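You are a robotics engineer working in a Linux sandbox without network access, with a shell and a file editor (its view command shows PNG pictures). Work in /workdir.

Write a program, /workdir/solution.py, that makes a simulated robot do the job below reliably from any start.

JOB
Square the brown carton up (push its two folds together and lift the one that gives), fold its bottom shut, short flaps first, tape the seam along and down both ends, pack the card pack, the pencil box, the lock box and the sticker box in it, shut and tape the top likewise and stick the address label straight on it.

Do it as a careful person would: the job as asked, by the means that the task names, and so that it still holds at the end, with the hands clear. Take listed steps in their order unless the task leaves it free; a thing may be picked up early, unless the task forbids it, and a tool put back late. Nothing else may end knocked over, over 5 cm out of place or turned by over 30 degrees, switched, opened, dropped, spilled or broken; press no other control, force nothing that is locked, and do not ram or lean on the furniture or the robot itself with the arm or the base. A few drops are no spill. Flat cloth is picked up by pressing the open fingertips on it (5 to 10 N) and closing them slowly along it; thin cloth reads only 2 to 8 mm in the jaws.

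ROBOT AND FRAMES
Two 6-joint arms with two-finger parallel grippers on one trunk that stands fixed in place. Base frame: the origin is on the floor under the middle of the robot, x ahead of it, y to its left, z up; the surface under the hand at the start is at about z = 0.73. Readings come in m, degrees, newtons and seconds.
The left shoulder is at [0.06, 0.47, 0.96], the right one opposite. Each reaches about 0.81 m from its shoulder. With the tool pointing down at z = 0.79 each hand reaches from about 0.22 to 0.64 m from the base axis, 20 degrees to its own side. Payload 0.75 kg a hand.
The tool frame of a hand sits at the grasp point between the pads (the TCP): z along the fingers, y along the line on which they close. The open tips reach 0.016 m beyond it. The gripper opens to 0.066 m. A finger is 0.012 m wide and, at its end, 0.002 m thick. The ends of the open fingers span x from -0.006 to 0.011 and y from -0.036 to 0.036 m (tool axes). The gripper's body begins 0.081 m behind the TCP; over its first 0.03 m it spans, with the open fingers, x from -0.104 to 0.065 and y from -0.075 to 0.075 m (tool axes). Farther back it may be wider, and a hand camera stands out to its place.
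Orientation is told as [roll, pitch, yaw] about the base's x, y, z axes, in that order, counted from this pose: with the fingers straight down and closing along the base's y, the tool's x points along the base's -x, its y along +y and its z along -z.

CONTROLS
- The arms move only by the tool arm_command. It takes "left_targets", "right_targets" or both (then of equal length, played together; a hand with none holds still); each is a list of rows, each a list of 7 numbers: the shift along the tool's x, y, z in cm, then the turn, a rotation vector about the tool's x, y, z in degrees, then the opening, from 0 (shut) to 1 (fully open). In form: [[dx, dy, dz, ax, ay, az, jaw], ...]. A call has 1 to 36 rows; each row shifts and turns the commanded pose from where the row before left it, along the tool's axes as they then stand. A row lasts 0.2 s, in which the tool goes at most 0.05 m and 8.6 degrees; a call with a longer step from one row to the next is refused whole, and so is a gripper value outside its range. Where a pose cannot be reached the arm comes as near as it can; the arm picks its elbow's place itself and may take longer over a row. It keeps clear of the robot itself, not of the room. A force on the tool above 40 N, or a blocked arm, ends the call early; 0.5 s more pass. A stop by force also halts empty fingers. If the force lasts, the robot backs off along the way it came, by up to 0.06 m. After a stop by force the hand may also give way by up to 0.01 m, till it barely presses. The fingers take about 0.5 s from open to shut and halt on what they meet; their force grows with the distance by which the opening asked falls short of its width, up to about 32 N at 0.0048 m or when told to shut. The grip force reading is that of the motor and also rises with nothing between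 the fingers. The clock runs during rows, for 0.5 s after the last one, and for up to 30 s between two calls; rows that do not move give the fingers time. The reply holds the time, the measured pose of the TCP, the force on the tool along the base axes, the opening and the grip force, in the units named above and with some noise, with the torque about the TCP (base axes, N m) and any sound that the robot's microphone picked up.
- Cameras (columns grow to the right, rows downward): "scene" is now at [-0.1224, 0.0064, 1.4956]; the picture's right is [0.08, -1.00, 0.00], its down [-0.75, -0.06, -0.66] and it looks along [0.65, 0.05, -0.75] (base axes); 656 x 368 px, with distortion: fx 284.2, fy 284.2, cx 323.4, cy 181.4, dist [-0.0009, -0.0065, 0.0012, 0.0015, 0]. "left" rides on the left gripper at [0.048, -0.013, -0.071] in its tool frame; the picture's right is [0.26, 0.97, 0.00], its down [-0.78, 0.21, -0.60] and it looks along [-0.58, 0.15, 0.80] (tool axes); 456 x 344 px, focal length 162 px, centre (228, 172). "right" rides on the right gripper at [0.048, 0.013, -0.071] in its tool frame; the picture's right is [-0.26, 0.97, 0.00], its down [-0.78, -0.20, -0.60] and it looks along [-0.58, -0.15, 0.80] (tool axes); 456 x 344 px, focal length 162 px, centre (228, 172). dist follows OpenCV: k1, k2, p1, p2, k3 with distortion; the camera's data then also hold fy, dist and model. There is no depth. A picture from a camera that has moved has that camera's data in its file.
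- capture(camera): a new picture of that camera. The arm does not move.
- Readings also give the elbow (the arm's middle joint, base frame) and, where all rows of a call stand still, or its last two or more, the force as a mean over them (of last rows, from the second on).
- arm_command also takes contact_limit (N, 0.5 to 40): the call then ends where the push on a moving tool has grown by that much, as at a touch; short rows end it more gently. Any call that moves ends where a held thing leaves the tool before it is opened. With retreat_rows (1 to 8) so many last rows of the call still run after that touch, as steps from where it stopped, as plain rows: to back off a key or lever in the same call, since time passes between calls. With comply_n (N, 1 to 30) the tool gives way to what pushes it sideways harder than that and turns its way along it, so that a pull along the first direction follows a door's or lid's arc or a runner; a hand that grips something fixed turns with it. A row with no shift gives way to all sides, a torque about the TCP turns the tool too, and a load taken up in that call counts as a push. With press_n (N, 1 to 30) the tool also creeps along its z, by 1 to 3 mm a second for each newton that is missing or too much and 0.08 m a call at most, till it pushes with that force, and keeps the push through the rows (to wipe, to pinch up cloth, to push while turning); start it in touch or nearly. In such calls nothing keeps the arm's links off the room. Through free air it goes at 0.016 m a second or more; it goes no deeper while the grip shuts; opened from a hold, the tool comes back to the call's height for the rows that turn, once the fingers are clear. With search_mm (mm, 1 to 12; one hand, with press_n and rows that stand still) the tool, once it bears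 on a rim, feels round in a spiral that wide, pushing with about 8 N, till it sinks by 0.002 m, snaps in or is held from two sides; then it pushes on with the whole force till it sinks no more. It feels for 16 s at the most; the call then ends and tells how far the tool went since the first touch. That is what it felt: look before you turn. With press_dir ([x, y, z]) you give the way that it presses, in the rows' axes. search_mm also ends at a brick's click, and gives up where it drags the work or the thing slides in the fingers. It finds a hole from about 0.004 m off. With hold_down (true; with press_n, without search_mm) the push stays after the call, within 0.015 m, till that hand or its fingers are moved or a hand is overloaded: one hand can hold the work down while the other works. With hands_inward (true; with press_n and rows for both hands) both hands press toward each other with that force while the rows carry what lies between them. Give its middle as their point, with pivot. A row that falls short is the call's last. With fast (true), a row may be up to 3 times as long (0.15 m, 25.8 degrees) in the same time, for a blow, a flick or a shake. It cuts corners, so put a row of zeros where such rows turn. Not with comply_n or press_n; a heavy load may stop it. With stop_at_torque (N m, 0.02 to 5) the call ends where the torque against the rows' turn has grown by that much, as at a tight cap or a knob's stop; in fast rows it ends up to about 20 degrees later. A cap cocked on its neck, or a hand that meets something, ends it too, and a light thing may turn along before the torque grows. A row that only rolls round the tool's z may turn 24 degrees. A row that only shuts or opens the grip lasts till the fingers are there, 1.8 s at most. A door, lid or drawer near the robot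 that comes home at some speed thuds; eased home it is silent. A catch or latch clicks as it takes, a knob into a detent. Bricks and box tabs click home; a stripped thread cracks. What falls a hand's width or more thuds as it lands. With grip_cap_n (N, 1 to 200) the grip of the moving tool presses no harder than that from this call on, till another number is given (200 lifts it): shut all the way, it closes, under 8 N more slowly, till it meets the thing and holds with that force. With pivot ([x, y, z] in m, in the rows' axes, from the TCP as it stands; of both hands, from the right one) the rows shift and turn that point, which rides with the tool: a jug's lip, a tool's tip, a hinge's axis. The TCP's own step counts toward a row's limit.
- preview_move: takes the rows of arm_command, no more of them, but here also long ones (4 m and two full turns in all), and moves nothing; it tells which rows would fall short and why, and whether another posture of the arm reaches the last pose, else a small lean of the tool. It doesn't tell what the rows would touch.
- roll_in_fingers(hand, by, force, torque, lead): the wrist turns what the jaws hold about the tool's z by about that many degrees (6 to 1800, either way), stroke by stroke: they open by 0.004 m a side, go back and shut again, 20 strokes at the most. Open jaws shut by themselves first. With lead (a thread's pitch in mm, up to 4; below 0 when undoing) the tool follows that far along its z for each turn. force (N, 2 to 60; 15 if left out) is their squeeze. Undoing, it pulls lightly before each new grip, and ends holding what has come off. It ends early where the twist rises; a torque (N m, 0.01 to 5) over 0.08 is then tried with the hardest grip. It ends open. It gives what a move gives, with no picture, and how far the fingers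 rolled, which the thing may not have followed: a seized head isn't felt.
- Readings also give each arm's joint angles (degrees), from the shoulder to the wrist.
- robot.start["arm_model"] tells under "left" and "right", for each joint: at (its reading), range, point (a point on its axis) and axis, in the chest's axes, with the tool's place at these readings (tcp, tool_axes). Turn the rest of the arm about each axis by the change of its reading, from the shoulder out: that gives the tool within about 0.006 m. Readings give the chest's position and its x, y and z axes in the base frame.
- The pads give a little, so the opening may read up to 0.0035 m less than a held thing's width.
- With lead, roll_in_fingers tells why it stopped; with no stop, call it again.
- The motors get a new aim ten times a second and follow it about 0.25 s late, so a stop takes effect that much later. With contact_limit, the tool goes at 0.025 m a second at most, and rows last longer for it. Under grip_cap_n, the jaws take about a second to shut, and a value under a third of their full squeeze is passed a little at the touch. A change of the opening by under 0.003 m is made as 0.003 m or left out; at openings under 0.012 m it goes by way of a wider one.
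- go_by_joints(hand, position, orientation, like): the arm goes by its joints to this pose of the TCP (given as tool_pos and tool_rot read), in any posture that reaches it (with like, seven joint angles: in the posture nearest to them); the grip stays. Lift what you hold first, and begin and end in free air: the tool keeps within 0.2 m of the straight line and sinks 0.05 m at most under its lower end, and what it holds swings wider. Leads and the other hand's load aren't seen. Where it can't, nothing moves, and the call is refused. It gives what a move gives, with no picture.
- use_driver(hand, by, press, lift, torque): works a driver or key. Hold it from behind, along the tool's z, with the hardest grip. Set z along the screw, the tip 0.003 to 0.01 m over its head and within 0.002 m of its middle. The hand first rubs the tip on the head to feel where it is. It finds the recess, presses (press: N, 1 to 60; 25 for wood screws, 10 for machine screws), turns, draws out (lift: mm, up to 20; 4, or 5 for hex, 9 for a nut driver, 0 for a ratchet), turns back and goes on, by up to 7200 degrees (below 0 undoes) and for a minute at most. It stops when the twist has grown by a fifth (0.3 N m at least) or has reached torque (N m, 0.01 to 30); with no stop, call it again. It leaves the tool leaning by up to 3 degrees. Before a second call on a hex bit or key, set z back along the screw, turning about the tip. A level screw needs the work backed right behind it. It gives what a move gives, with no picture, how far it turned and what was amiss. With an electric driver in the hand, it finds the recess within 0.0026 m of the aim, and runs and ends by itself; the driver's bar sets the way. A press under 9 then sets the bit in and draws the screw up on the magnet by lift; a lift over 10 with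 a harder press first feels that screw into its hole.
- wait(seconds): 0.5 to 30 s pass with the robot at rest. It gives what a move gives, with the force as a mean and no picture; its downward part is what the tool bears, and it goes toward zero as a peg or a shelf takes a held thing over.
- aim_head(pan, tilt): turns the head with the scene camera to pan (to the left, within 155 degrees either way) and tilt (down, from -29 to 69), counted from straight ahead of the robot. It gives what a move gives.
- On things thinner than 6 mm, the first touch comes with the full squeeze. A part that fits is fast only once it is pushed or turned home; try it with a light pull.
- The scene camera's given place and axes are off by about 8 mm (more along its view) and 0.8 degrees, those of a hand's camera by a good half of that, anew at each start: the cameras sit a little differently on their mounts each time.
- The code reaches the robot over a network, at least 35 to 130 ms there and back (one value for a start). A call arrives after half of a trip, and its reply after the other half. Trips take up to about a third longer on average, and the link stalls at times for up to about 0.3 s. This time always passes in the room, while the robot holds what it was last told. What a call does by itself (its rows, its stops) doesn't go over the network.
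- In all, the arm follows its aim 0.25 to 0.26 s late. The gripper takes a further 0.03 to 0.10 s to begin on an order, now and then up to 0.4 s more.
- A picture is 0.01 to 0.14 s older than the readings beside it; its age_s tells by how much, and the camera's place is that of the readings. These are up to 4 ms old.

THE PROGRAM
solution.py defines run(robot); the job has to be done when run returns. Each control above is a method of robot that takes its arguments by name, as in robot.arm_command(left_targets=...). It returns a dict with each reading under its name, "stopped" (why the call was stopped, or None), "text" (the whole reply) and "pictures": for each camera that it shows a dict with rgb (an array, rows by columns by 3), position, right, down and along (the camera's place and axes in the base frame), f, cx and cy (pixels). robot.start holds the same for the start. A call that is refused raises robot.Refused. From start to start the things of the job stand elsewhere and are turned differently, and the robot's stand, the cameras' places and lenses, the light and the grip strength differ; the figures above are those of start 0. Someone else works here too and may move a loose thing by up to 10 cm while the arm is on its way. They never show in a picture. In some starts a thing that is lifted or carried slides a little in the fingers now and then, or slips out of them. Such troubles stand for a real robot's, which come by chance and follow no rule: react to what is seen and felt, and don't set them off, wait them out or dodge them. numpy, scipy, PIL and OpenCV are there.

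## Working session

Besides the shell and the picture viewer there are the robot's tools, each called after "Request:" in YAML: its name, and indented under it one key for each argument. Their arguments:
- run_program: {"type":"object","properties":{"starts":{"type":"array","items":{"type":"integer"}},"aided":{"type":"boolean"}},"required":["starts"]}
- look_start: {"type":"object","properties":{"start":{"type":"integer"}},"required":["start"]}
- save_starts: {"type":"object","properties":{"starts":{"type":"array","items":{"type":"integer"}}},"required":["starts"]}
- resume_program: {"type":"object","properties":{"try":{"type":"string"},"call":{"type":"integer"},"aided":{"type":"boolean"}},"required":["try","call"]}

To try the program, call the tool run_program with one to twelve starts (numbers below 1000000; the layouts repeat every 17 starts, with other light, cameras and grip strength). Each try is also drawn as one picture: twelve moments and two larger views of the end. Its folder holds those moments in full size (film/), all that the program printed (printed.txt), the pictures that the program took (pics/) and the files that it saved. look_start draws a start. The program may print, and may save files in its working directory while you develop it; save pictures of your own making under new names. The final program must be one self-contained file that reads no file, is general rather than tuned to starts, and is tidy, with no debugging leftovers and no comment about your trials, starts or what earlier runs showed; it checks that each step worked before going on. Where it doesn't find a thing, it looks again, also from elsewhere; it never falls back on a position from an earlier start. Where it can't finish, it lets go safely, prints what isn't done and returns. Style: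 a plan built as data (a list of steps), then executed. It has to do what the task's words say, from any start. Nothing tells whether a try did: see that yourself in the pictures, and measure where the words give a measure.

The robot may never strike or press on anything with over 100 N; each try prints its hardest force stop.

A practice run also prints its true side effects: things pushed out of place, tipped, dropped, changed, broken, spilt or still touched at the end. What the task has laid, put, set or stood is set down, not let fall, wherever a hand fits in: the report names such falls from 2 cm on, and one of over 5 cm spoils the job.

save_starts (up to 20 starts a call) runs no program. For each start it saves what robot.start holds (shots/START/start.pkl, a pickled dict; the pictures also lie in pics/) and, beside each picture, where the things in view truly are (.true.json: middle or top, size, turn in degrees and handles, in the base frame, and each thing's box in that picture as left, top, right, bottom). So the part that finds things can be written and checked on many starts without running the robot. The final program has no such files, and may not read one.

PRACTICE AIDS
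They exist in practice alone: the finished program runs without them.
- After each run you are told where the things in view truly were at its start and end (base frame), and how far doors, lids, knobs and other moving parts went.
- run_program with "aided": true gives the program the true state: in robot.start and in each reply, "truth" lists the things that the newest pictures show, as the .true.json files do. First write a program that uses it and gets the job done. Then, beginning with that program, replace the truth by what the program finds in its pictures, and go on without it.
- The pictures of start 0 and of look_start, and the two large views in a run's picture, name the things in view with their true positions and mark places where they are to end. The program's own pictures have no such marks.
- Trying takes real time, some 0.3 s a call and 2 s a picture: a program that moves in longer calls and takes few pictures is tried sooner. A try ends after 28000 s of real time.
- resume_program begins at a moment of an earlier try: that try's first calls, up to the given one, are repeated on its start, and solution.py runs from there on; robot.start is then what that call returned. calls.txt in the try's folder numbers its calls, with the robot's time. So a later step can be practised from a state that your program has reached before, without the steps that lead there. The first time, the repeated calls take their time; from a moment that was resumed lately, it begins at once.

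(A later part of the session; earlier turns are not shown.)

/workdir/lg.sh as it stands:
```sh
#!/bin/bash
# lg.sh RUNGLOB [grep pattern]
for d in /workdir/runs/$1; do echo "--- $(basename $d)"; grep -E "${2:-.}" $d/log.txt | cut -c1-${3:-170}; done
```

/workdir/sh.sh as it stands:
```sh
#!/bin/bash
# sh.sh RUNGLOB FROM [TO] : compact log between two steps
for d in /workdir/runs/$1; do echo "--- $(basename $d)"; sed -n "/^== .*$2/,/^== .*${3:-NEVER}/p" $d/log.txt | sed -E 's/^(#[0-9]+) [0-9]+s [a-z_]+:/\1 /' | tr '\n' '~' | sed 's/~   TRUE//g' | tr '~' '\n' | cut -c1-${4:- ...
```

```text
truly, at the start (base frame, m): brown carton middle [0.326, -0.064, 0.732], turned -88.0 degrees; card pack middle [0.43, 0.313, 0.742], turned 121.0 degrees; brown carton inside top [0.286, -0.066, 0.808], turned -88.0 degrees; pencil box middle [0.443, 0.17, 0.739], turned 156.0 degrees; lock box middle [0.32, 0.303, 0.746], turned -75.0 degrees; sticker box middle [0.286, 0.12, 0.744], turned -159.0 degrees; address label middle [0.551, 0.196, 0.806], turned -93.0 degrees; brown carton left bottom flap middle [0.245, -0.037, 0.738], turned to 0.0 degrees (shut 90.0, open 0.0); brown carton left wall middle [0.325, -0.034, 0.738], turned to 2.0 degrees (shut 90.0, open 0.0); brown carton front bottom flap middle [0.242, -0.068, 0.732], turned to 0.0 degrees (shut 90.0, open 0.0); brown carton left top flap middle [0.404, -0.031, 0.738], turned to 0.0 degrees (shut 90.0, open 0.0); brown carton front top flap middle [0.41, -0.061, 0.732], turned to 0.0 degrees (shut 90.0, open 0.0); brown carton back bottom flap middle [0.248, -0.217, 0.741], turned to 0.0 degrees (shut 90.0, open 0.0); brown carton back wall middle [0.331, -0.214, 0.741], turned to 178.0 degrees (shut 90.0, open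 0.0); label feeder middle [0.604, 0.193, 0.767], turned -93.0 degrees; brown carton back top flap middle [0.415, -0.211, 0.741], turned to 0.0 degrees (shut 90.0, open 0.0)
truly, at the end (base frame, m): brown carton middle [0.416, -0.015, 0.777], turned -44.0 degrees; address label middle [0.383, -0.048, 0.825], turned -135.0 degrees; red tape gun middle [0.448, -0.387, 0.759], turned 8.0 degrees; brown carton right top flap middle [0.413, -0.121, 0.819], turned to 90.0 degrees (shut 90.0, open 0.0); brown carton back top flap middle [0.341, -0.103, 0.823], turned to 90.0 degrees (shut 90.0, open 0.0); brown carton back wall middle [0.314, -0.13, 0.777], turned to 92.6 degrees (shut 90.0, open 0.0); brown carton right wall middle [0.442, -0.147, 0.777], turned to 87.4 degrees (shut 90.0, open 0.0); brown carton front top flap middle [0.389, -0.043, 0.823], turned to 90.3 degrees (shut 90.0, open 0.0); brown carton left top flap middle [0.316, -0.024, 0.819], turned to 90.0 degrees (shut 90.0, open 0.0); label feeder middle [0.604, 0.193, 0.767], turned -93.0 degrees; brown carton left wall middle [0.288, 0.001, 0.777], turned to 87.4 degrees (shut 90.0, open 0.0)
truly, parts that move: brown carton left bottom flap turns from 90 (shut) to 0 (open) degrees: 0 at the start, -1.7 to 109.8 on the way, 89.7 at the end; brown carton left wall turns from 90 (shut) to 0 (open) degrees: 2 at the start, 2 to 135 on the way, 87.4 at the end; brown carton front bottom flap turns from 90 (shut) to 0 (open) degrees: 0 at the start, -12.8 to 90.3 on the way, 90 at the end; brown carton left top flap turns from 90 (shut) to 0 (open) degrees: 0 at the start, -4 to 110 on the way, 90 at the end; brown carton front top flap turns from 90 (shut) to 0 (open) degrees: 0 at the start, -57.5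 to 90.3 on the way, 90.3 at the end; brown carton back bottom flap turns from 90 (shut) to 0 (open) degrees: 0 at the start, -12 to 90.3 on the way, 90 at the end; brown carton back wall turns from 90 (shut) to 0 (open) degrees: 178 at the start, 45 to 178 on the way, 92.6 at the end; brown carton back top flap turns from 90 (shut) to 0 (open) degrees: 0 at the start, -56.1 to 90.3 on the way, 90 at the end

start 148: the program ran to its end; ended at 854 s after 525 calls; force stops 0; side effects: none; picture: runs/149_start148/film.png
truly, at the start (base frame, m): brown carton middle [0.387, -0.075, 0.732], turned -90.0 degrees; card pack middle [0.282, 0.125, 0.742], turned -87.0 degrees; brown carton inside top [0.347, -0.075, 0.808], turned -90.0 degrees; pencil box middle [0.469, 0.301, 0.739], turned 163.0 degrees; lock box middle [0.365, 0.3, 0.746], turned 152.0 degrees; sticker box middle [0.468, 0.176, 0.744], turned 128.0 degrees; address label middle [0.53, 0.16, 0.806], turned -90.0 degrees; brown carton left bottom flap middle [0.307, -0.045, 0.738], turned to 0.0 degrees (shut 90.0, open 0.0); brown carton front bottom flap middle [0.303, -0.075, 0.732], turned to 0.0 degrees (shut 90.0, open 0.0); brown carton left wall middle [0.387, -0.045, 0.738], turned to 2.0 degrees (shut 90.0, open 0.0); brown carton back bottom flap middle [0.303, -0.225, 0.741], turned to 0.0 degrees (shut 90.0, open 0.0); brown carton back wall middle [0.387, -0.225, 0.741], turned to 178.0 degrees (shut 90.0, open 0.0); brown carton left top flap middle [0.467, -0.045, 0.738], turned to 0.0 degrees (shut 90.0, open 0.0); brown carton front top flap middle [0.471, -0.075, 0.732], turned to 0.0 degrees (shut 90.0, open 0.0); brown carton back top flap middle [0.471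, -0.225, 0.741], turned to 0.0 degrees (shut 90.0, open 0.0); label feeder middle [0.583, 0.16, 0.767], turned -90.0 degrees
truly, at the end (base frame, m): brown carton middle [0.402, 0.009, 0.777], turned -33.0 degrees; address label middle [0.379, -0.025, 0.825], turned -124.0 degrees; red tape gun middle [0.407, -0.476, 0.759], turned 11.0 degrees; brown carton back top flap middle [0.346, -0.091, 0.823], turned to 90.2 degrees (shut 90.0, open 0.0); brown carton back wall middle [0.325, -0.123, 0.777], turned to 92.6 degrees (shut 90.0, open 0.0); brown carton right top flap middle [0.421, -0.095, 0.819], turned to 90.0 degrees (shut 90.0, open 0.0); brown carton right wall middle [0.454, -0.115, 0.777], turned to 87.4 degrees (shut 90.0, open 0.0); brown carton front top flap middle [0.382, -0.023, 0.823], turned to 90.3 degrees (shut 90.0, open 0.0); brown carton left top flap middle [0.307, -0.019, 0.819], turned to 90.0 degrees (shut 90.0, open 0.0); label feeder middle [0.583, 0.16, 0.767], turned -90.0 degrees; brown carton left wall middle [0.274, 0.001, 0.777], turned to 87.4 degrees (shut 90.0, open 0.0)
truly, parts that move: brown carton left bottom flap turns from 90 (shut) to 0 (open) degrees: 0 at the start, -2.8 to 108.9 on the way, 89.7 at the end; brown carton front bottom flap turns from 90 (shut) to 0 (open) degrees: 0 at the start, -12.5 to 90.3 on the way, 90 at the end; brown carton left wall turns from 90 (shut) to 0 (open) degrees: 2 at the start, 2 to 135 on the way, 87.4 at the end; brown carton back bottom flap turns from 90 (shut) to 0 (open) degrees: 0 at the start, -11.7 to 90.3 on the way, 90 at the end; brown carton back wall turns from 90 (shut) to 0 (open) degrees: 178 at the start, 45 to 178 on the way, 92.6 at the end; brown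 carton left top flap turns from 90 (shut) to 0 (open) degrees: 0 at the start, -0.4 to 108.5 on the way, 90 at the end; brown carton front top flap turns from 90 (shut) to 0 (open) degrees: 0 at the start, -56.6 to 90.3 on the way, 90.3 at the end; brown carton back top flap turns from 90 (shut) to 0 (open) degrees: 0 at the start, -56.4 to 90.3 on the way, 90.2 at the end

start 149: the program ran to its end; ended at 987 s after 616 calls; force stops 0; side effects: none; picture: runs/149_start149/film.png
truly, at the start (base frame, m): brown carton middle [0.345, -0.176, 0.732], turned -77.0 degrees; card pack middle [0.321, 0.011, 0.742], turned -82.0 degrees; brown carton inside top [0.306, -0.185, 0.808], turned -77.0 degrees; pencil box middle [0.429, 0.049, 0.739], turned 82.0 degrees; lock box middle [0.369, 0.176, 0.746], turned -16.0 degrees; sticker box middle [0.507, 0.195, 0.744], turned -141.0 degrees; address label middle [0.527, 0.012, 0.806], turned -66.0 degrees; brown carton back top flap middle [0.46, -0.303, 0.741], turned to 0.0 degrees (shut 90.0, open 0.0); brown carton back wall middle [0.378, -0.322, 0.741], turned to 178.0 degrees (shut 90.0, open 0.0); brown carton back bottom flap middle [0.296, -0.341, 0.741], turned to 0.0 degrees (shut 90.0, open 0.0); label feeder middle [0.576, 0.034, 0.767], turned -66.0 degrees; red tape gun middle [0.474, -0.565, 0.759], turned 24.0 degrees; brown carton front top flap middle [0.426, -0.157, 0.732], turned to 0.0 degrees (shut 90.0, open 0.0); brown carton left top flap middle [0.416, -0.129, 0.738], turned to 0.0 degrees (shut 90.0, open 0.0); brown carton left wall middle [0.338, -0.147, 0.738], turned to 2.0 degrees (shut 90.0, open 0.0); brown carton left bottom flap middle [0.26, -0.164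, 0.738], turned to 0.0 degrees (shut 90.0, open 0.0)
truly, at the end (base frame, m): brown carton middle [0.405, -0.021, 0.777], turned -30.0 degrees; address label middle [0.388, -0.057, 0.826], turned -120.0 degrees; brown carton back top flap middle [0.353, -0.124, 0.823], turned to 90.2 degrees (shut 90.0, open 0.0); brown carton back wall middle [0.334, -0.157, 0.777], turned to 92.6 degrees (shut 90.0, open 0.0); brown carton right top flap middle [0.428, -0.125, 0.819], turned to 90.0 degrees (shut 90.0, open 0.0); brown carton right wall middle [0.462, -0.142, 0.777], turned to 87.4 degrees (shut 90.0, open 0.0); red tape gun middle [0.473, -0.564, 0.759], turned 25.0 degrees; brown carton front top flap middle [0.386, -0.054, 0.823], turned to 90.3 degrees (shut 90.0, open 0.0); brown carton left top flap middle [0.31, -0.054, 0.819], turned to 90.0 degrees (shut 90.0, open 0.0); brown carton left wall middle [0.276, -0.036, 0.777], turned to 87.4 degrees (shut 90.0, open 0.0)
truly, parts that move: brown carton back top flap turns from 90 (shut) to 0 (open) degrees: 0 at the start, -52.4 to 90.3 on the way, 90.2 at the end; brown carton back wall turns from 90 (shut) to 0 (open) degrees: 178 at the start, 45 to 178 on the way, 92.6 at the end; brown carton back bottom flap turns from 90 (shut) to 0 (open) degrees: 0 at the start, -11.7 to 90.3 on the way, 90 at the end; brown carton front top flap turns from 90 (shut) to 0 (open) degrees: 0 at the start, -62.8 to 90.3 on the way, 90.3 at the end; brown carton left top flap turns from 90 (shut) to 0 (open) degrees: 0 at the start, -3.8 to 107.4 on the way, 90 at the end; brown carton left wall turns from 90 (shut) to 0 (open) degrees: 2 at the start, 2 to 135 on the way, 87.4 at the end; brown carton left bottom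 flap turns from 90 (shut) to 0 (open) degrees: 0 at the start, -2.4 to 109.2 on the way, 89.7 at the end; brown carton front bottom flap turns from 90 (shut) to 0 (open) degrees: 0 at the start, -12.2 to 90.3 on the way, 90 at the end

start 150: the program ran to its end; ended at 1063 s after 626 calls; force stops 0; side effects: none; picture: runs/149_start150/film.png
truly, at the start (base frame, m): card pack middle [0.382, 0.125, 0.742], turned -87.0 degrees; brown carton inside top [0.447, -0.075, 0.808], turned -90.0 degrees; pencil box middle [0.55, 0.074, 0.739], turned -6.0 degrees; lock box middle [0.482, 0.229, 0.746], turned 33.0 degrees; sticker box middle [0.477, 0.318, 0.744], turned -27.0 degrees; address label middle [0.63, 0.16, 0.806], turned -90.0 degrees; brown carton front bottom flap middle [0.403, -0.075, 0.732], turned to 0.0 degrees (shut 90.0, open 0.0); brown carton left bottom flap middle [0.407, -0.045, 0.738], turned to 0.0 degrees (shut 90.0, open 0.0); brown carton back bottom flap middle [0.403, -0.225, 0.741], turned to 0.0 degrees (shut 90.0, open 0.0); brown carton left wall middle [0.487, -0.045, 0.738], turned to 2.0 degrees (shut 90.0, open 0.0); brown carton back wall middle [0.487, -0.225, 0.741], turned to 178.0 degrees (shut 90.0, open 0.0); brown carton left top flap middle [0.567, -0.045, 0.738], turned to 0.0 degrees (shut 90.0, open 0.0); brown carton front top flap middle [0.571, -0.075, 0.732], turned to 0.0 degrees (shut 90.0, open 0.0); brown carton back top flap middle [0.571, -0.225, 0.741], turned to 0.0 degrees (shut 90.0, open 0.0); red tape gun middle [0.506, -0.476, 0.759], turned 10.0 degrees; label feeder middle [0.683, 0.16, 0.767], turned -90.0 degrees
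truly, at the end (base frame, m): brown carton middle [0.444, -0.048, 0.777], turned -35.0 degrees; address label middle [0.418, -0.085, 0.825], turned -124.0 degrees; brown carton back top flap middle [0.382, -0.146, 0.823], turned to 90.3 degrees (shut 90.0, open 0.0); brown carton back wall middle [0.36, -0.177, 0.777], turned to 92.6 degrees (shut 90.0, open 0.0); brown carton right top flap middle [0.457, -0.154, 0.819], turned to 90.0 degrees (shut 90.0, open 0.0); red tape gun middle [0.507, -0.471, 0.759], turned 11.0 degrees; brown carton right wall middle [0.489, -0.175, 0.777], turned to 87.4 degrees (shut 90.0, open 0.0); brown carton front top flap middle [0.422, -0.08, 0.823], turned to 90.3 degrees (shut 90.0, open 0.0); brown carton left top flap middle [0.347, -0.072, 0.819], turned to 90.0 degrees (shut 90.0, open 0.0); brown carton left wall middle [0.315, -0.051, 0.777], turned to 87.4 degrees (shut 90.0, open 0.0)
truly, parts that move: brown carton front bottom flap turns from 90 (shut) to 0 (open) degrees: 0 at the start, -11.7 to 90.3 on the way, 90 at the end; brown carton left bottom flap turns from 90 (shut) to 0 (open) degrees: 0 at the start, -2.1 to 112 on the way, 89.7 at the end; brown carton back bottom flap turns from 90 (shut) to 0 (open) degrees: 0 at the start, -12.6 to 90.3 on the way, 90 at the end; brown carton left wall turns from 90 (shut) to 0 (open) degrees: 2 at the start, 2 to 135 on the way, 87.4 at the end; brown carton back wall turns from 90 (shut) to 0 (open) degrees: 178 at the start, 45 to 178 on the way, 92.6 at the end; brown carton left top flap turns from 90 (shut) to 0 (open) degrees: 0 at the start, -0.8 to 111.2 on the way, 90 at the end; brown carton front top flap turns from 90 (shut) to 0 (open) degrees: 0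 at the start, -61.7 to 90.4 on the way, 90.3 at the end; brown carton back top flap turns from 90 (shut) to 0 (open) degrees: 0 at the start, -57.6 to 90.3 on the way, 90.3 at the end

start 151: the program ran to its end; ended at 937 s after 576 calls; force stops 0; side effects: none; picture: runs/149_start151/film.png
truly, at the start (base frame, m): card pack middle [0.281, -0.081, 0.742], turned -132.0 degrees; brown carton inside top [0.404, -0.254, 0.808], turned -99.0 degrees; pencil box middle [0.401, 0.05, 0.739], turned -128.0 degrees; lock box middle [0.466, -0.069, 0.746], turned -179.0 degrees; sticker box middle [0.407, 0.171, 0.744], turned 117.0 degrees; address label middle [0.53, 0.01, 0.806], turned -90.0 degrees; brown carton back bottom flap middle [0.336, -0.395, 0.741], turned to 0.0 degrees (shut 90.0, open 0.0); brown carton back wall middle [0.419, -0.408, 0.741], turned to 178.0 degrees (shut 90.0, open 0.0); label feeder middle [0.583, 0.01, 0.767], turned -90.0 degrees; brown carton front bottom flap middle [0.36, -0.247, 0.732], turned to 0.0 degrees (shut 90.0, open 0.0); brown carton left bottom flap middle [0.369, -0.218, 0.738], turned to 0.0 degrees (shut 90.0, open 0.0); brown carton left wall middle [0.448, -0.23, 0.738], turned to 2.0 degrees (shut 90.0, open 0.0); brown carton back top flap middle [0.501, -0.421, 0.741], turned to 0.0 degrees (shut 90.0, open 0.0); brown carton front top flap middle [0.525, -0.273, 0.732], turned to 0.0 degrees (shut 90.0, open 0.0); brown carton left top flap middle [0.526, -0.243, 0.738], turned to 0.0 degrees (shut 90.0, open 0.0); red tape gun middle [0.406, -0.626, 0.759], turned 10.0 degrees
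truly, at the end (base frame, m): brown carton middle [0.405, -0.046, 0.777], turned -35.0 degrees; address label middle [0.383, -0.079, 0.826], turned -121.0 degrees; brown carton back top flap middle [0.345, -0.144, 0.823], turned to 90.1 degrees (shut 90.0, open 0.0); brown carton right top flap middle [0.419, -0.151, 0.819], turned to 90.0 degrees (shut 90.0, open 0.0); brown carton back wall middle [0.323, -0.175, 0.777], turned to 92.6 degrees (shut 90.0, open 0.0); brown carton right wall middle [0.452, -0.172, 0.777], turned to 87.4 degrees (shut 90.0, open 0.0); brown carton front top flap middle [0.383, -0.077, 0.823], turned to 90.3 degrees (shut 90.0, open 0.0); brown carton left top flap middle [0.308, -0.07, 0.819], turned to 90.0 degrees (shut 90.0, open 0.0); red tape gun middle [0.4, -0.625, 0.759], turned 11.0 degrees; brown carton left wall middle [0.276, -0.05, 0.777], turned to 87.4 degrees (shut 90.0, open 0.0); carton leaflet middle [0.756, -0.34, 0.863], turned -90.0 degrees
truly, parts that move: brown carton back bottom flap turns from 90 (shut) to 0 (open) degrees: 0 at the start, -13.1 to 90.3 on the way, 90 at the end; brown carton back wall turns from 90 (shut) to 0 (open) degrees: 178 at the start, 45 to 178 on the way, 92.6 at the end; brown carton front bottom flap turns from 90 (shut) to 0 (open) degrees: 0 at the start, -13.4 to 90.2 on the way, 90 at the end; brown carton left bottom flap turns from 90 (shut) to 0 (open) degrees: 0 at the start, -3 to 109.4 on the way, 89.7 at the end; brown carton left wall turns from 90 (shut) to 0 (open) degrees: 2 at the start, 2 to 135 on the way, 87.4 at the end; brown carton back top flap turns from 90 (shut) to 0 (open) degrees: 0 at the start, -56.5 to 90.1 on the way, 90.1 at the end; brown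 carton front top flap turns from 90 (shut) to 0 (open) degrees: 0 at the start, -55.2 to 90.3 on the way, 90.3 at the end; brown carton left top flap turns from 90 (shut) to 0 (open) degrees: 0 at the start, -4.4 to 107.8 on the way, 90 at the end

start 152: the program ran to its end; ended at 882 s after 567 calls; force stops 0; side effects: none; picture: runs/149_start152/film.png
truly, at the start (base frame, m): brown carton middle [0.415, -0.104, 0.732], turned -102.0 degrees; card pack middle [0.267, 0.075, 0.742], turned -86.0 degrees; brown carton inside top [0.376, -0.096, 0.808], turned -102.0 degrees; pencil box middle [0.305, 0.257, 0.739], turned 88.0 degrees; lock box middle [0.425, 0.158, 0.746], turned 114.0 degrees; sticker box middle [0.502, 0.262, 0.744], turned -9.0 degrees; address label middle [0.546, 0.105, 0.806], turned -104.0 degrees; brown carton left bottom flap middle [0.342, -0.059, 0.738], turned to 0.0 degrees (shut 90.0, open 0.0); brown carton front bottom flap middle [0.333, -0.087, 0.732], turned to 0.0 degrees (shut 90.0, open 0.0); brown carton left wall middle [0.421, -0.075, 0.738], turned to 2.0 degrees (shut 90.0, open 0.0); brown carton back bottom flap middle [0.303, -0.234, 0.741], turned to 0.0 degrees (shut 90.0, open 0.0); brown carton back wall middle [0.385, -0.251, 0.741], turned to 178.0 degrees (shut 90.0, open 0.0); brown carton left top flap middle [0.499, -0.091, 0.738], turned to 0.0 degrees (shut 90.0, open 0.0); brown carton front top flap middle [0.497, -0.121, 0.732], turned to 0.0 degrees (shut 90.0, open 0.0); brown carton back top flap middle [0.467, -0.268, 0.741], turned to 0.0 degrees (shut 90.0, open 0.0); label feeder middle [0.598, 0.093, 0.767], turned -104.0 degrees
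truly, at the end (base frame, m): brown carton middle [0.405, -0.048, 0.777], turned -44.0 degrees; address label middle [0.376, -0.082, 0.825], turned -133.0 degrees; brown carton right top flap middle [0.402, -0.154, 0.819], turned to 90.0 degrees (shut 90.0, open 0.0); brown carton back top flap middle [0.33, -0.135, 0.823], turned to 90.2 degrees (shut 90.0, open 0.0); brown carton back wall middle [0.303, -0.163, 0.777], turned to 92.6 degrees (shut 90.0, open 0.0); brown carton right wall middle [0.431, -0.18, 0.777], turned to 87.4 degrees (shut 90.0, open 0.0); red tape gun middle [0.461, -0.525, 0.759], turned -10.0 degrees; brown carton front top flap middle [0.379, -0.075, 0.823], turned to 90.3 degrees (shut 90.0, open 0.0); brown carton left top flap middle [0.306, -0.056, 0.819], turned to 90.0 degrees (shut 90.0, open 0.0); brown carton left wall middle [0.278, -0.031, 0.777], turned to 87.4 degrees (shut 90.0, open 0.0); label feeder middle [0.598, 0.093, 0.767], turned -104.0 degrees
truly, parts that move: brown carton left bottom flap turns from 90 (shut) to 0 (open) degrees: 0 at the start, -3.5 to 111.7 on the way, 89.7 at the end; brown carton front bottom flap turns from 90 (shut) to 0 (open) degrees: 0 at the start, -13.1 to 90.3 on the way, 90 at the end; brown carton left wall turns from 90 (shut) to 0 (open) degrees: 2 at the start, 2 to 135 on the way, 87.4 at the end; brown carton back bottom flap turns from 90 (shut) to 0 (open) degrees: 0 at the start, -13.6 to 90.3 on the way, 90 at the end; brown carton back wall turns from 90 (shut) to 0 (open) degrees: 178 at the start, 45 to 178 on the way, 92.6 at the end; brown carton left top flap turns from 90 (shut) to 0 (open) degrees: 0 at the start, -2.5 to 109.5 on the way, 90 at the end; brown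 carton front top flap turns from 90 (shut) to 0 (open) degrees: 0 at the start, -58.4 to 90.3 on the way, 90.3 at the end; brown carton back top flap turns from 90 (shut) to 0 (open) degrees: 0 at the start, -57.4 to 90.2 on the way, 90.2 at the end

start 153: the program ran to its end; ended at 953 s after 575 calls; force stops 1, the hardest at 44 N; side effects: none; picture: runs/149_start153/film.png
truly, at the start (base frame, m): card pack middle [0.397, 0.423, 0.742], turned -14.0 degrees; brown carton inside top [0.407, 0.0, 0.808], turned -134.0 degrees; pencil box middle [0.277, 0.277, 0.739], turned 106.0 degrees; lock box middle [0.389, 0.323, 0.746], turned -43.0 degrees; sticker box middle [0.323, 0.151, 0.744], turned -155.0 degrees; address label middle [0.429, 0.184, 0.806], turned -79.0 degrees; label feeder middle [0.481, 0.195, 0.767], turned -79.0 degrees; brown carton back bottom flap middle [0.272, -0.078, 0.741], turned to 0.0 degrees (shut 90.0, open 0.0); brown carton front bottom flap middle [0.375, 0.031, 0.732], turned to 0.0 degrees (shut 90.0, open 0.0); brown carton back wall middle [0.333, -0.135, 0.741], turned to 178.0 degrees (shut 90.0, open 0.0); brown carton left bottom flap middle [0.399, 0.05, 0.738], turned to 0.0 degrees (shut 90.0, open 0.0); brown carton left wall middle [0.457, -0.005, 0.738], turned to 2.0 degrees (shut 90.0, open 0.0); brown carton back top flap middle [0.394, -0.193, 0.741], turned to 0.0 degrees (shut 90.0, open 0.0); brown carton front top flap middle [0.497, -0.085, 0.732], turned to 0.0 degrees (shut 90.0, open 0.0); brown carton left top flap middle [0.515, -0.06, 0.738], turned to 0.0 degrees (shut 90.0, open 0.0)
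truly, at the end (base frame, m): brown carton middle [0.407, -0.012, 0.777], turned -33.0 degrees; address label middle [0.381, -0.049, 0.825], turned -125.0 degrees; red tape gun middle [0.425, -0.473, 0.759], turned 6.0 degrees; brown carton back top flap middle [0.348, -0.111, 0.823], turned to 90.1 degrees (shut 90.0, open 0.0); brown carton back wall middle [0.327, -0.143, 0.777], turned to 92.6 degrees (shut 90.0, open 0.0); brown carton right top flap middle [0.423, -0.117, 0.819], turned to 90.0 degrees (shut 90.0, open 0.0); label feeder middle [0.481, 0.194, 0.767], turned -79.0 degrees; brown carton right wall middle [0.456, -0.136, 0.777], turned to 87.4 degrees (shut 90.0, open 0.0); brown carton front top flap middle [0.386, -0.043, 0.823], turned to 90.3 degrees (shut 90.0, open 0.0); brown carton left top flap middle [0.311, -0.038, 0.819], turned to 90.0 degrees (shut 90.0, open 0.0); brown carton left wall middle [0.278, -0.019, 0.777], turned to 87.4 degrees (shut 90.0, open 0.0)
truly, parts that move: brown carton back bottom flap turns from 90 (shut) to 0 (open) degrees: 0 at the start, -11.8 to 90.3 on the way, 90 at the end; brown carton front bottom flap turns from 90 (shut) to 0 (open) degrees: 0 at the start, -12.2 to 90.3 on the way, 90 at the end; brown carton back wall turns from 90 (shut) to 0 (open) degrees: 178 at the start, 45 to 178 on the way, 92.6 at the end; brown carton left bottom flap turns from 90 (shut) to 0 (open) degrees: 0 at the start, -2.3 to 112.1 on the way, 89.7 at the end; brown carton left wall turns from 90 (shut) to 0 (open) degrees: 2 at the start, 2 to 135 on the way, 87.4 at the end; brown carton back top flap turns from 90 (shut) to 0 (open) degrees: 0 at the start, -60.5 to 90.3 on the way, 90.1 at the end; brown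 carton front top flap turns from 90 (shut) to 0 (open) degrees: 0 at the start, -57.5 to 90.3 on the way, 90.3 at the end; brown carton left top flap turns from 90 (shut) to 0 (open) degrees: 0 at the start, -1.8 to 111.7 on the way, 90 at the end

start 154: the program ran to its end; ended at 956 s after 597 calls; force stops 0; side effects: none; picture: runs/149_start154/film.png
truly, at the start (base frame, m): brown carton middle [0.489, -0.182, 0.732], turned -76.0 degrees; card pack middle [0.416, 0.091, 0.742], turned 20.0 degrees; brown carton inside top [0.45, -0.191, 0.808], turned -76.0 degrees; pencil box middle [0.361, 0.19, 0.739], turned -179.0 degrees; lock box middle [0.307, 0.102, 0.746], turned -22.0 degrees; sticker box middle [0.537, 0.092, 0.744], turned 92.0 degrees; address label middle [0.607, 0.06, 0.806], turned -75.0 degrees; label feeder middle [0.658, 0.073, 0.767], turned -75.0 degrees; brown carton left bottom flap middle [0.404, -0.172, 0.738], turned to 0.0 degrees (shut 90.0, open 0.0); brown carton front bottom flap middle [0.407, -0.202, 0.732], turned to 0.0 degrees (shut 90.0, open 0.0); brown carton left wall middle [0.482, -0.153, 0.738], turned to 2.0 degrees (shut 90.0, open 0.0); brown carton left top flap middle [0.559, -0.134, 0.738], turned to 0.0 degrees (shut 90.0, open 0.0); brown carton back bottom flap middle [0.442, -0.348, 0.741], turned to 0.0 degrees (shut 90.0, open 0.0); brown carton front top flap middle [0.57, -0.163, 0.732], turned to 0.0 degrees (shut 90.0, open 0.0); brown carton back wall middle [0.524, -0.328, 0.741], turned to 178.0 degrees (shut 90.0, open 0.0)
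truly, at the end (base frame, m): brown carton middle [0.412, -0.022, 0.777], turned -31.0 degrees; address label middle [0.394, -0.058, 0.825], turned -118.0 degrees; brown carton back top flap middle [0.359, -0.125, 0.823], turned to 90.3 degrees (shut 90.0, open 0.0); brown carton back wall middle [0.339, -0.158, 0.777], turned to 92.6 degrees (shut 90.0, open 0.0); brown carton right top flap middle [0.434, -0.126, 0.819], turned to 90.0 degrees (shut 90.0, open 0.0); brown carton right wall middle [0.468, -0.144, 0.777], turned to 87.4 degrees (shut 90.0, open 0.0); brown carton front top flap middle [0.392, -0.055, 0.823], turned to 90.3 degrees (shut 90.0, open 0.0); brown carton left top flap middle [0.317, -0.054, 0.819], turned to 90.0 degrees (shut 90.0, open 0.0); red tape gun middle [0.476, -0.606, 0.759], turned -6.0 degrees; brown carton left wall middle [0.283, -0.036, 0.777], turned to 87.4 degrees (shut 90.0, open 0.0)
truly, parts that move: brown carton left bottom flap turns from 90 (shut) to 0 (open) degrees: 0 at the start, -2.1 to 109.8 on the way, 89.7 at the end; brown carton front bottom flap turns from 90 (shut) to 0 (open) degrees: 0 at the start, -13.1 to 90.3 on the way, 90 at the end; brown carton left wall turns from 90 (shut) to 0 (open) degrees: 2 at the start, 2 to 135 on the way, 87.4 at the end; brown carton left top flap turns from 90 (shut) to 0 (open) degrees: 0 at the start, -1.2 to 111 on the way, 90 at the end; brown carton back bottom flap turns from 90 (shut) to 0 (open) degrees: 0 at the start, -12.9 to 90.3 on the way, 90 at the end; brown carton front top flap turns from 90 (shut) to 0 (open) degrees: 0 at the start, -59 to 90.3 on the way, 90.3 at the end; brown carton back wall turns from 90 (shut) to 0 (open) degrees: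 178 at the start, 45 to 178 on the way, 92.6 at the end; brown carton back top flap turns from 90 (shut) to 0 (open) degrees: 0 at the start, -54.2 to 90.3 on the way, 90.3 at the end

start 156: the program ran to its end; ended at 392 s after 205 calls; force stops 0; side effects: none; picture: runs/149_start156/film.png
truly, at the start (base frame, m): brown carton middle [0.359, -0.141, 0.732], turned -107.0 degrees; card pack middle [0.226, 0.067, 0.742], turned 90.0 degrees; brown carton inside top [0.321, -0.129, 0.808], turned -107.0 degrees; pencil box middle [0.23, 0.187, 0.739], turned -130.0 degrees; lock box middle [0.367, 0.175, 0.746], turned -114.0 degrees; sticker box middle [0.324, 0.07, 0.744], turned -90.0 degrees; address label middle [0.509, 0.091, 0.806], turned -72.0 degrees; brown carton left bottom flap middle [0.292, -0.088, 0.738], turned to 0.0 degrees (shut 90.0, open 0.0); brown carton front bottom flap middle [0.279, -0.116, 0.732], turned to 0.0 degrees (shut 90.0, open 0.0); brown carton left wall middle [0.368, -0.112, 0.738], turned to 2.0 degrees (shut 90.0, open 0.0); brown carton back bottom flap middle [0.234, -0.259, 0.741], turned to 0.0 degrees (shut 90.0, open 0.0); brown carton back wall middle [0.314, -0.284, 0.741], turned to 178.0 degrees (shut 90.0, open 0.0); brown carton left top flap middle [0.445, -0.136, 0.738], turned to 0.0 degrees (shut 90.0, open 0.0); label feeder middle [0.56, 0.107, 0.767], turned -72.0 degrees; brown carton front top flap middle [0.439, -0.166, 0.732], turned to 0.0 degrees (shut 90.0, open 0.0); brown carton back top flap middle [0.394, -0.309, 0.741], turned to 0.0 degrees (shut 90.0, open 0.0)
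truly, at the end (base frame, m): brown carton middle [0.419, -0.058, 0.732], turned -79.0 degrees; card pack middle [0.326, 0.277, 0.742], turned 0.0 degrees; brown carton inside top [0.38, -0.065, 0.808], turned -79.0 degrees; pencil box middle [0.57, 0.244, 0.739], turned 1.0 degrees; lock box middle [0.367, 0.175, 0.746], turned -114.0 degrees; sticker box middle [0.462, 0.232, 0.744], turned -90.0 degrees; address label middle [0.509, 0.091, 0.806], turned -72.0 degrees; brown carton back bottom flap middle [0.365, -0.221, 0.741], turned to 0.4 degrees (shut 90.0, open 0.0); brown carton back wall middle [0.447, -0.205, 0.741], turned to 178.0 degrees (shut 90.0, open 0.0); brown carton back top flap middle [0.529, -0.189, 0.741], turned to 0.0 degrees (shut 90.0, open 0.0); red tape gun middle [0.448, -0.599, 0.759], turned -7.0 degrees; brown carton front bottom flap middle [0.336, -0.074, 0.732], turned to 0.6 degrees (shut 90.0, open 0.0); carton leaflet middle [0.695, -0.272, 0.863], turned -94.0 degrees; label feeder middle [0.56, 0.107, 0.767], turned -72.0 degrees; brown carton left bottom flap middle [0.334, -0.043, 0.739], turned to -0.4 degrees (shut 90.0, open 0.0); brown carton left wall middle [0.413, -0.028, 0.738], turned to 2.0 degrees (shut 90.0, open 0.0)
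truly, parts that move: brown carton left bottom flap turns from 90 (shut) to 0 (open) degrees: 0 at the start, -0.9 to 0 on the way, -0.4 at the end; brown carton front bottom flap turns from 90 (shut) to 0 (open) degrees: 0 at the start, 0 to 0.9 on the way, 0.6 at the end; brown carton left wall turns from 90 (shut) to 0 (open) degrees: 2 at the start, 2 to 13 on the way, 2 at the end; brown carton back bottom flap turns from 90 (shut) to 0 (open) degrees: 0 at the start, 0 to 0.4 on the way, 0.4 at the end; brown carton back wall turns from 90 (shut) to 0 (open) degrees: 178 at the start, 167 to 178 on the way, 178 at the end; brown carton left top flap turns from 90 (shut) to 0 (open) degrees: 0 at the start, -0.2 to 0.1 on the way, 0.1 at the end; brown carton front top flap turns from 90 (shut) to 0 (open) degrees: 0 at the start, 0 to 0.6 on the way, 0.2 at the end; brown carton back top flap turns from 90 (shut) to 0 (open) degrees: 0 at the start, 0 to 0.1 on the way, 0 at the end
```

```bash
cd /workdir; ./lg.sh '149_*' 'Trouble|Not done|Traceback|STOP|SHORT' 150; ./sh.sh 149_start145 'tape the bottom' NEVER 150 | head -75
```

```text
--- 149_start141
--- 149_start144
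Trouble in the step 'pack the sticker box': the sticker box lies where the hand cannot take it for packing
--- 149_start145
   STOP stopped in row 3 (right hand): the held thing left the tool; the commanded pose is now the measured one
Trouble in the step 'tape the bottom': the carton has given way under the roller
Trouble in the step 'tape the bottom': the right arm cannot reach [ 0.563 -0.109  1.147] that way
Trouble in the step 'tape the bottom': the right arm cannot reach [ 0.563 -0.109  1.145] that way
Trouble in the step 'tape the bottom': the right arm cannot reach [ 0.565 -0.11   1.145] that way
Trouble in the step 'tape the bottom': the right arm cannot reach [ 0.564 -0.11   1.145] that way
Not done: tape the bottom; put the gun back; check the bottom's strip; keep the room free; turn the carton over; spread its long flaps; pack the card 
--- 149_start147
--- 149_start148
--- 149_start149
   STOP stopped in row 4 (left hand): the held thing left the tool; the commanded pose is now the measured one
Trouble in the step 'make room': what the left hand carried has slipped out of its fingers
Trouble in the step 'stick the label on': the label is not in the hand
--- 149_start150
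Trouble in the step 'fold the top's long flaps': the long flaps are not shut
Trouble in the step 'fold the top's long flaps': the long flaps are not shut
--- 149_start151
--- 149_start152
Trouble in the step 'pack the pencil box': the pencil box lies where the hand cannot take it for packing
--- 149_start153
   STOP stopped in row 6 (left hand): the force on the tool passed its limit at 44 N (the readings are from after the 
Trouble in the step 'fold the bottom's long flaps': a flap has jammed
Trouble in the step 'fold the bottom's long flaps': a flap is not between the fingers
--- 149_start154
--- 149_start156
Trouble in the step 'square the carton up': the fingers have slipped off the folds
   STOP stopped in row 29 (right hand): the arm was blocked (hand on something outside); the commanded pose is now the
Trouble in the step 'stand it bottom up': the carton is not where it was
Trouble in the step 'stand it bottom up': the carton's flap is not between the fingers
Trouble in the step 'stand it bottom up': the carton's flap is not between the fingers
Trouble in the step 'stand it bottom up': the carton is not where it was
Trouble in the step 'stand it bottom up': the carton's flap is not between the fingers
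Not done: stand it bottom up; fold the bottom's short flaps; fold the bottom's long flaps; take the tape gun; tape the bottom; put the gun back; check
--- 149_start145
== 175 [9] tape the bottom
#176 travel r 497,-183,1136 e -1,1,1 F -6,-3,-8 g 22.0 | 
#180 move r 490,-172,1059 e 1,-1,2 F 4,3,-2 g 22.0 | 
#181 move l 348,-75,920 e 11,-10,55 F 3,-2,5 g 5.7 | 
#182 F14 ask 4.0 f 3.4 g 22.0 est -1,-130,15  
#184 F14 ask 5.0 f 3.3 g 22.4 est -0,-130,14 |roller 3,-124,23 t 79 gz 2,-1 c 377,-100,55 rip
#186 F-7 ask 6.0 f 4.0 g 23.2 est -0,-134,-6 |roller 3,-125,2 t 80 gz 2,-1 c 377,-100,55 rip
#188 F14 ask 6.0 f 6.0 g 23.9 est -2,-136,9 |roller -1,-124,18 t 82 gz 3,-0 c 377,-100,55 rip
#190 F36 ask 5.5 f 5.2 g 23.9 est -4,-135,33 |roller -2,-123,42 t 81 gz 5,0 c 377,-100,55 rip
#191 move r 480,-167,1120 e 1,-0,-1 F 1,-0,-8 g 22.0 | 
#192 move l 348,-75,922 e 15,-7,52 F 3,-1,1 g 6.5 | 
#196 move r 406,-108,1099 e 0,2,0 F 5,5,-2 g 22.0 | 
#197 T-99 ask 4.0 f 4.3 g 22.0 est 1,-96,67  
#198 T-99 ask 5.0 f 5.2 g 22.0 est 0,-95,63  
#200 T-99 ask 6.0 f 7.6 g 22.0 est 2,-95,62 |roller 0,-95,67 t 58 gz 1,0 c 377,-100,55 rip
#201 T-81 ask 4.9 f 6.6 g 22.0 est -0,-84,61  
#203 T-81 ask 5.9 f 9.0 g 22.0 est -0,-83,61 |roller -2,-84,67 t 57 gz 1,-0 c 377,-100,55 
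#205 T-63 ask 5.6 f 9.3 g 22.0 est -2,-67,60 |roller -3,-72,67 t 55 gz 1,-0 c 377,-100,55 rip
#207 T-45 ask 3.6 f 5.5 g 22.0 est -1,-47,60 |roller -3,-51,68 t 54 gz -0,1 c 377,-100,55 rip
#209 T-27 ask 3.8 f 5.8 g 22.0 est 0,-27,60 |roller -1,-33,68 t 54 gz 0,1 c 377,-100,55 rip
#210 move l 379,-11,962 e 13,-1,48 F 1,-0,3 g 7.2 | rip
#211 move l 372,-4,922 e 16,-4,46 F 1,0,0 g 7.2 | 
#213 T-9 ask 4.0 f 5.6 g 22.0 est 1,-10,60 |roller -2,-13,68 t 53 gz 1,1 c 377,-100,55 rip
#215 T9 ask 4.1 f 5.9 g 22.0 est 2,7,60 |roller -0,4,68 t 52 gz 1,1 c 377,-100,55 rip
#217 T27 ask 4.1 f 6.0 g 22.0 est 3,26,60 |roller -1,25,67 t 53 gz 1,2 c 377,-100,55 rip
#219 T45 ask 4.0 f 5.4 g 22.0 est 5,46,60 |roller -5,48,67 t 50 gz -4,2 c 380,-102,50 rip
#221 T63 ask 4.2 f 6.0 g 22.0 est 5,63,60 |roller -6,64,68 t 46 gz -4,2 c 380,-102,50 rip
#223 T81 ask 4.1 f 6.1 g 22.0 est 4,81,60 |roller -2,80,67 t 43 gz 1,2 c 377,-100,55 rip
#225 T99 ask 3.9 f 5.7 g 22.0 est 3,99,60 |roller 0,97,67 t 40 gz 1,1 c 377,-100,55 rip
#226 move r 161,63,1015 e -1,1,1 F -0,2,-1 g 22.0 | 
#227 move l 366,-67,967 e 13,-2,53 F -3,3,2 g 7.2 | 
#228 move l 360,-60,921 e 16,-6,51 F -1,2,2 g 7.2 | 
#229 move l 358,-59,917 e 20,-7,55 F -0,1,6 g 6.5 | 
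#230 N36 ask 4.0 f 2.4 g 22.0 est 4,118,38  
#231 N36 ask 5.0 f 3.1 g 22.4 est 3,118,28  
#232 N36 ask 6.0 f 4.6 g 22.8 est 2,109,32  
#234 N36 ask 7.0 f 4.0 g 23.2 est 1,101,33 |roller 10,124,34 t 34 gz 16,3 c 405,-95,70 rip
#236 N14 ask 8.0 f 3.3 g 23.2 est 0,90,19 |roller 11,126,20 t 36 gz 23,4 c 420,-87,78 rip
Trouble in the step 'tape the bottom': the carton has given way under the roller at trouble BBF=86 BTF=-2 FBF=86 LBF=90 LW=87 |roller 11,126,20 t 36 g
   OWN at 380,-100,55 skew -2 flaps 90,90,90,90 0.122 False
== 238 [9] tape the bottom
#239 travel r 499,-177,1143 e -2,-0,3 F 0,0,-1 g 22.4 | snap
#246 move l 393,-83,969 e 15,-1,56 F 1,-1,3 g 7.2 | 
#247 move l 386,-78,920 e 16,-6,54 F 1,-0,2 g 7.2 | 
Trouble in the step 'tape the bottom': the right arm cannot reach [ 0.563 -0.109  1.147] that way at trouble BBF=86 FBF=86 LBF=90 LW=87 RBF=90 at 422,
   OWN at 422,-87,79 skew -1 flaps 79,90,80,90 0.122 False
== 249 [9] tape the bottom
#250 travel r 555,-115,1142 e -1,-1,1 F -6,-1,-5 g 22.4 | 
Trouble in the step 'tape the bottom': the right arm cannot reach [ 0.563 -0.109  1.145] that way at trouble BBF=86 FBF=86 LBF=90 LW=87 |roller 4,-121
   OWN at 421,-87,78 skew -2 flaps 79,90,80,90 0.122 False
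== 255 [9] tape the bottom
#256 travel r 559,-116,1141 e 1,-3,0 F -7,-3,-6 g 22.4 | 
Trouble in the step 'tape the bottom': the right arm cannot reach [ 0.565 -0.11   1.145] that way at trouble BBF=86 FBF=86 LBF=90 LW=87 |roller 1,-124
   OWN at 423,-88,78 skew -2 flaps 79,90,80,90 0.122 False
== 261 [9] tape the bottom
#262 travel r 561,-115,1143 e 1,-1,2 F -4,-2,-4 g 22.4 | 
Trouble in the step 'tape the bottom': the right arm cannot reach [ 0.564 -0.11   1.145] that way
#266 travel r 373,-606,856 e 0,-0,2 F 1,-0,-2 g 22.0 | 
#267 move r 372,-607,766 e -1,-1,1 F -3,2,1 g 22.0 | 
#268 move r 371,-608,752 e -1,-3,-0 F -6,2,9 g 22.0 | 
#269 grip r 371,-609,751 e -0,-4,-1 F -2,2,2 g 66.1 | 
#270 move r 372,-608,828 e -1,-2,-0 F -0,0,-4 g 66.1 | 
#272 move l 403,-78,970 e 17,-0,51 F 1,-1,-3 g 26.6 | r 373,-609,830 e 1,-1,1 F -2,2,-2 g 66.1 | 
#273 move l 415,-59,1079 e 13,11,48 F 0,-0,-5 g 26.6 | r 357,-617,886 e 1,-0,0 F -0,2,-4 g 66.1 | 
#274 travel l 344,362,1001 e -3,1,8 F 5,-1,1 g 26.6 | 
#275 travel r 348,-361,994 e 1,-0,1 F -1,0,-4 g 66.1 | 
Not done: tape the bottom; put the gun back; check the bottom's strip; keep the room free; turn the carton over; spread its long flaps; pack the card 
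real 672
```

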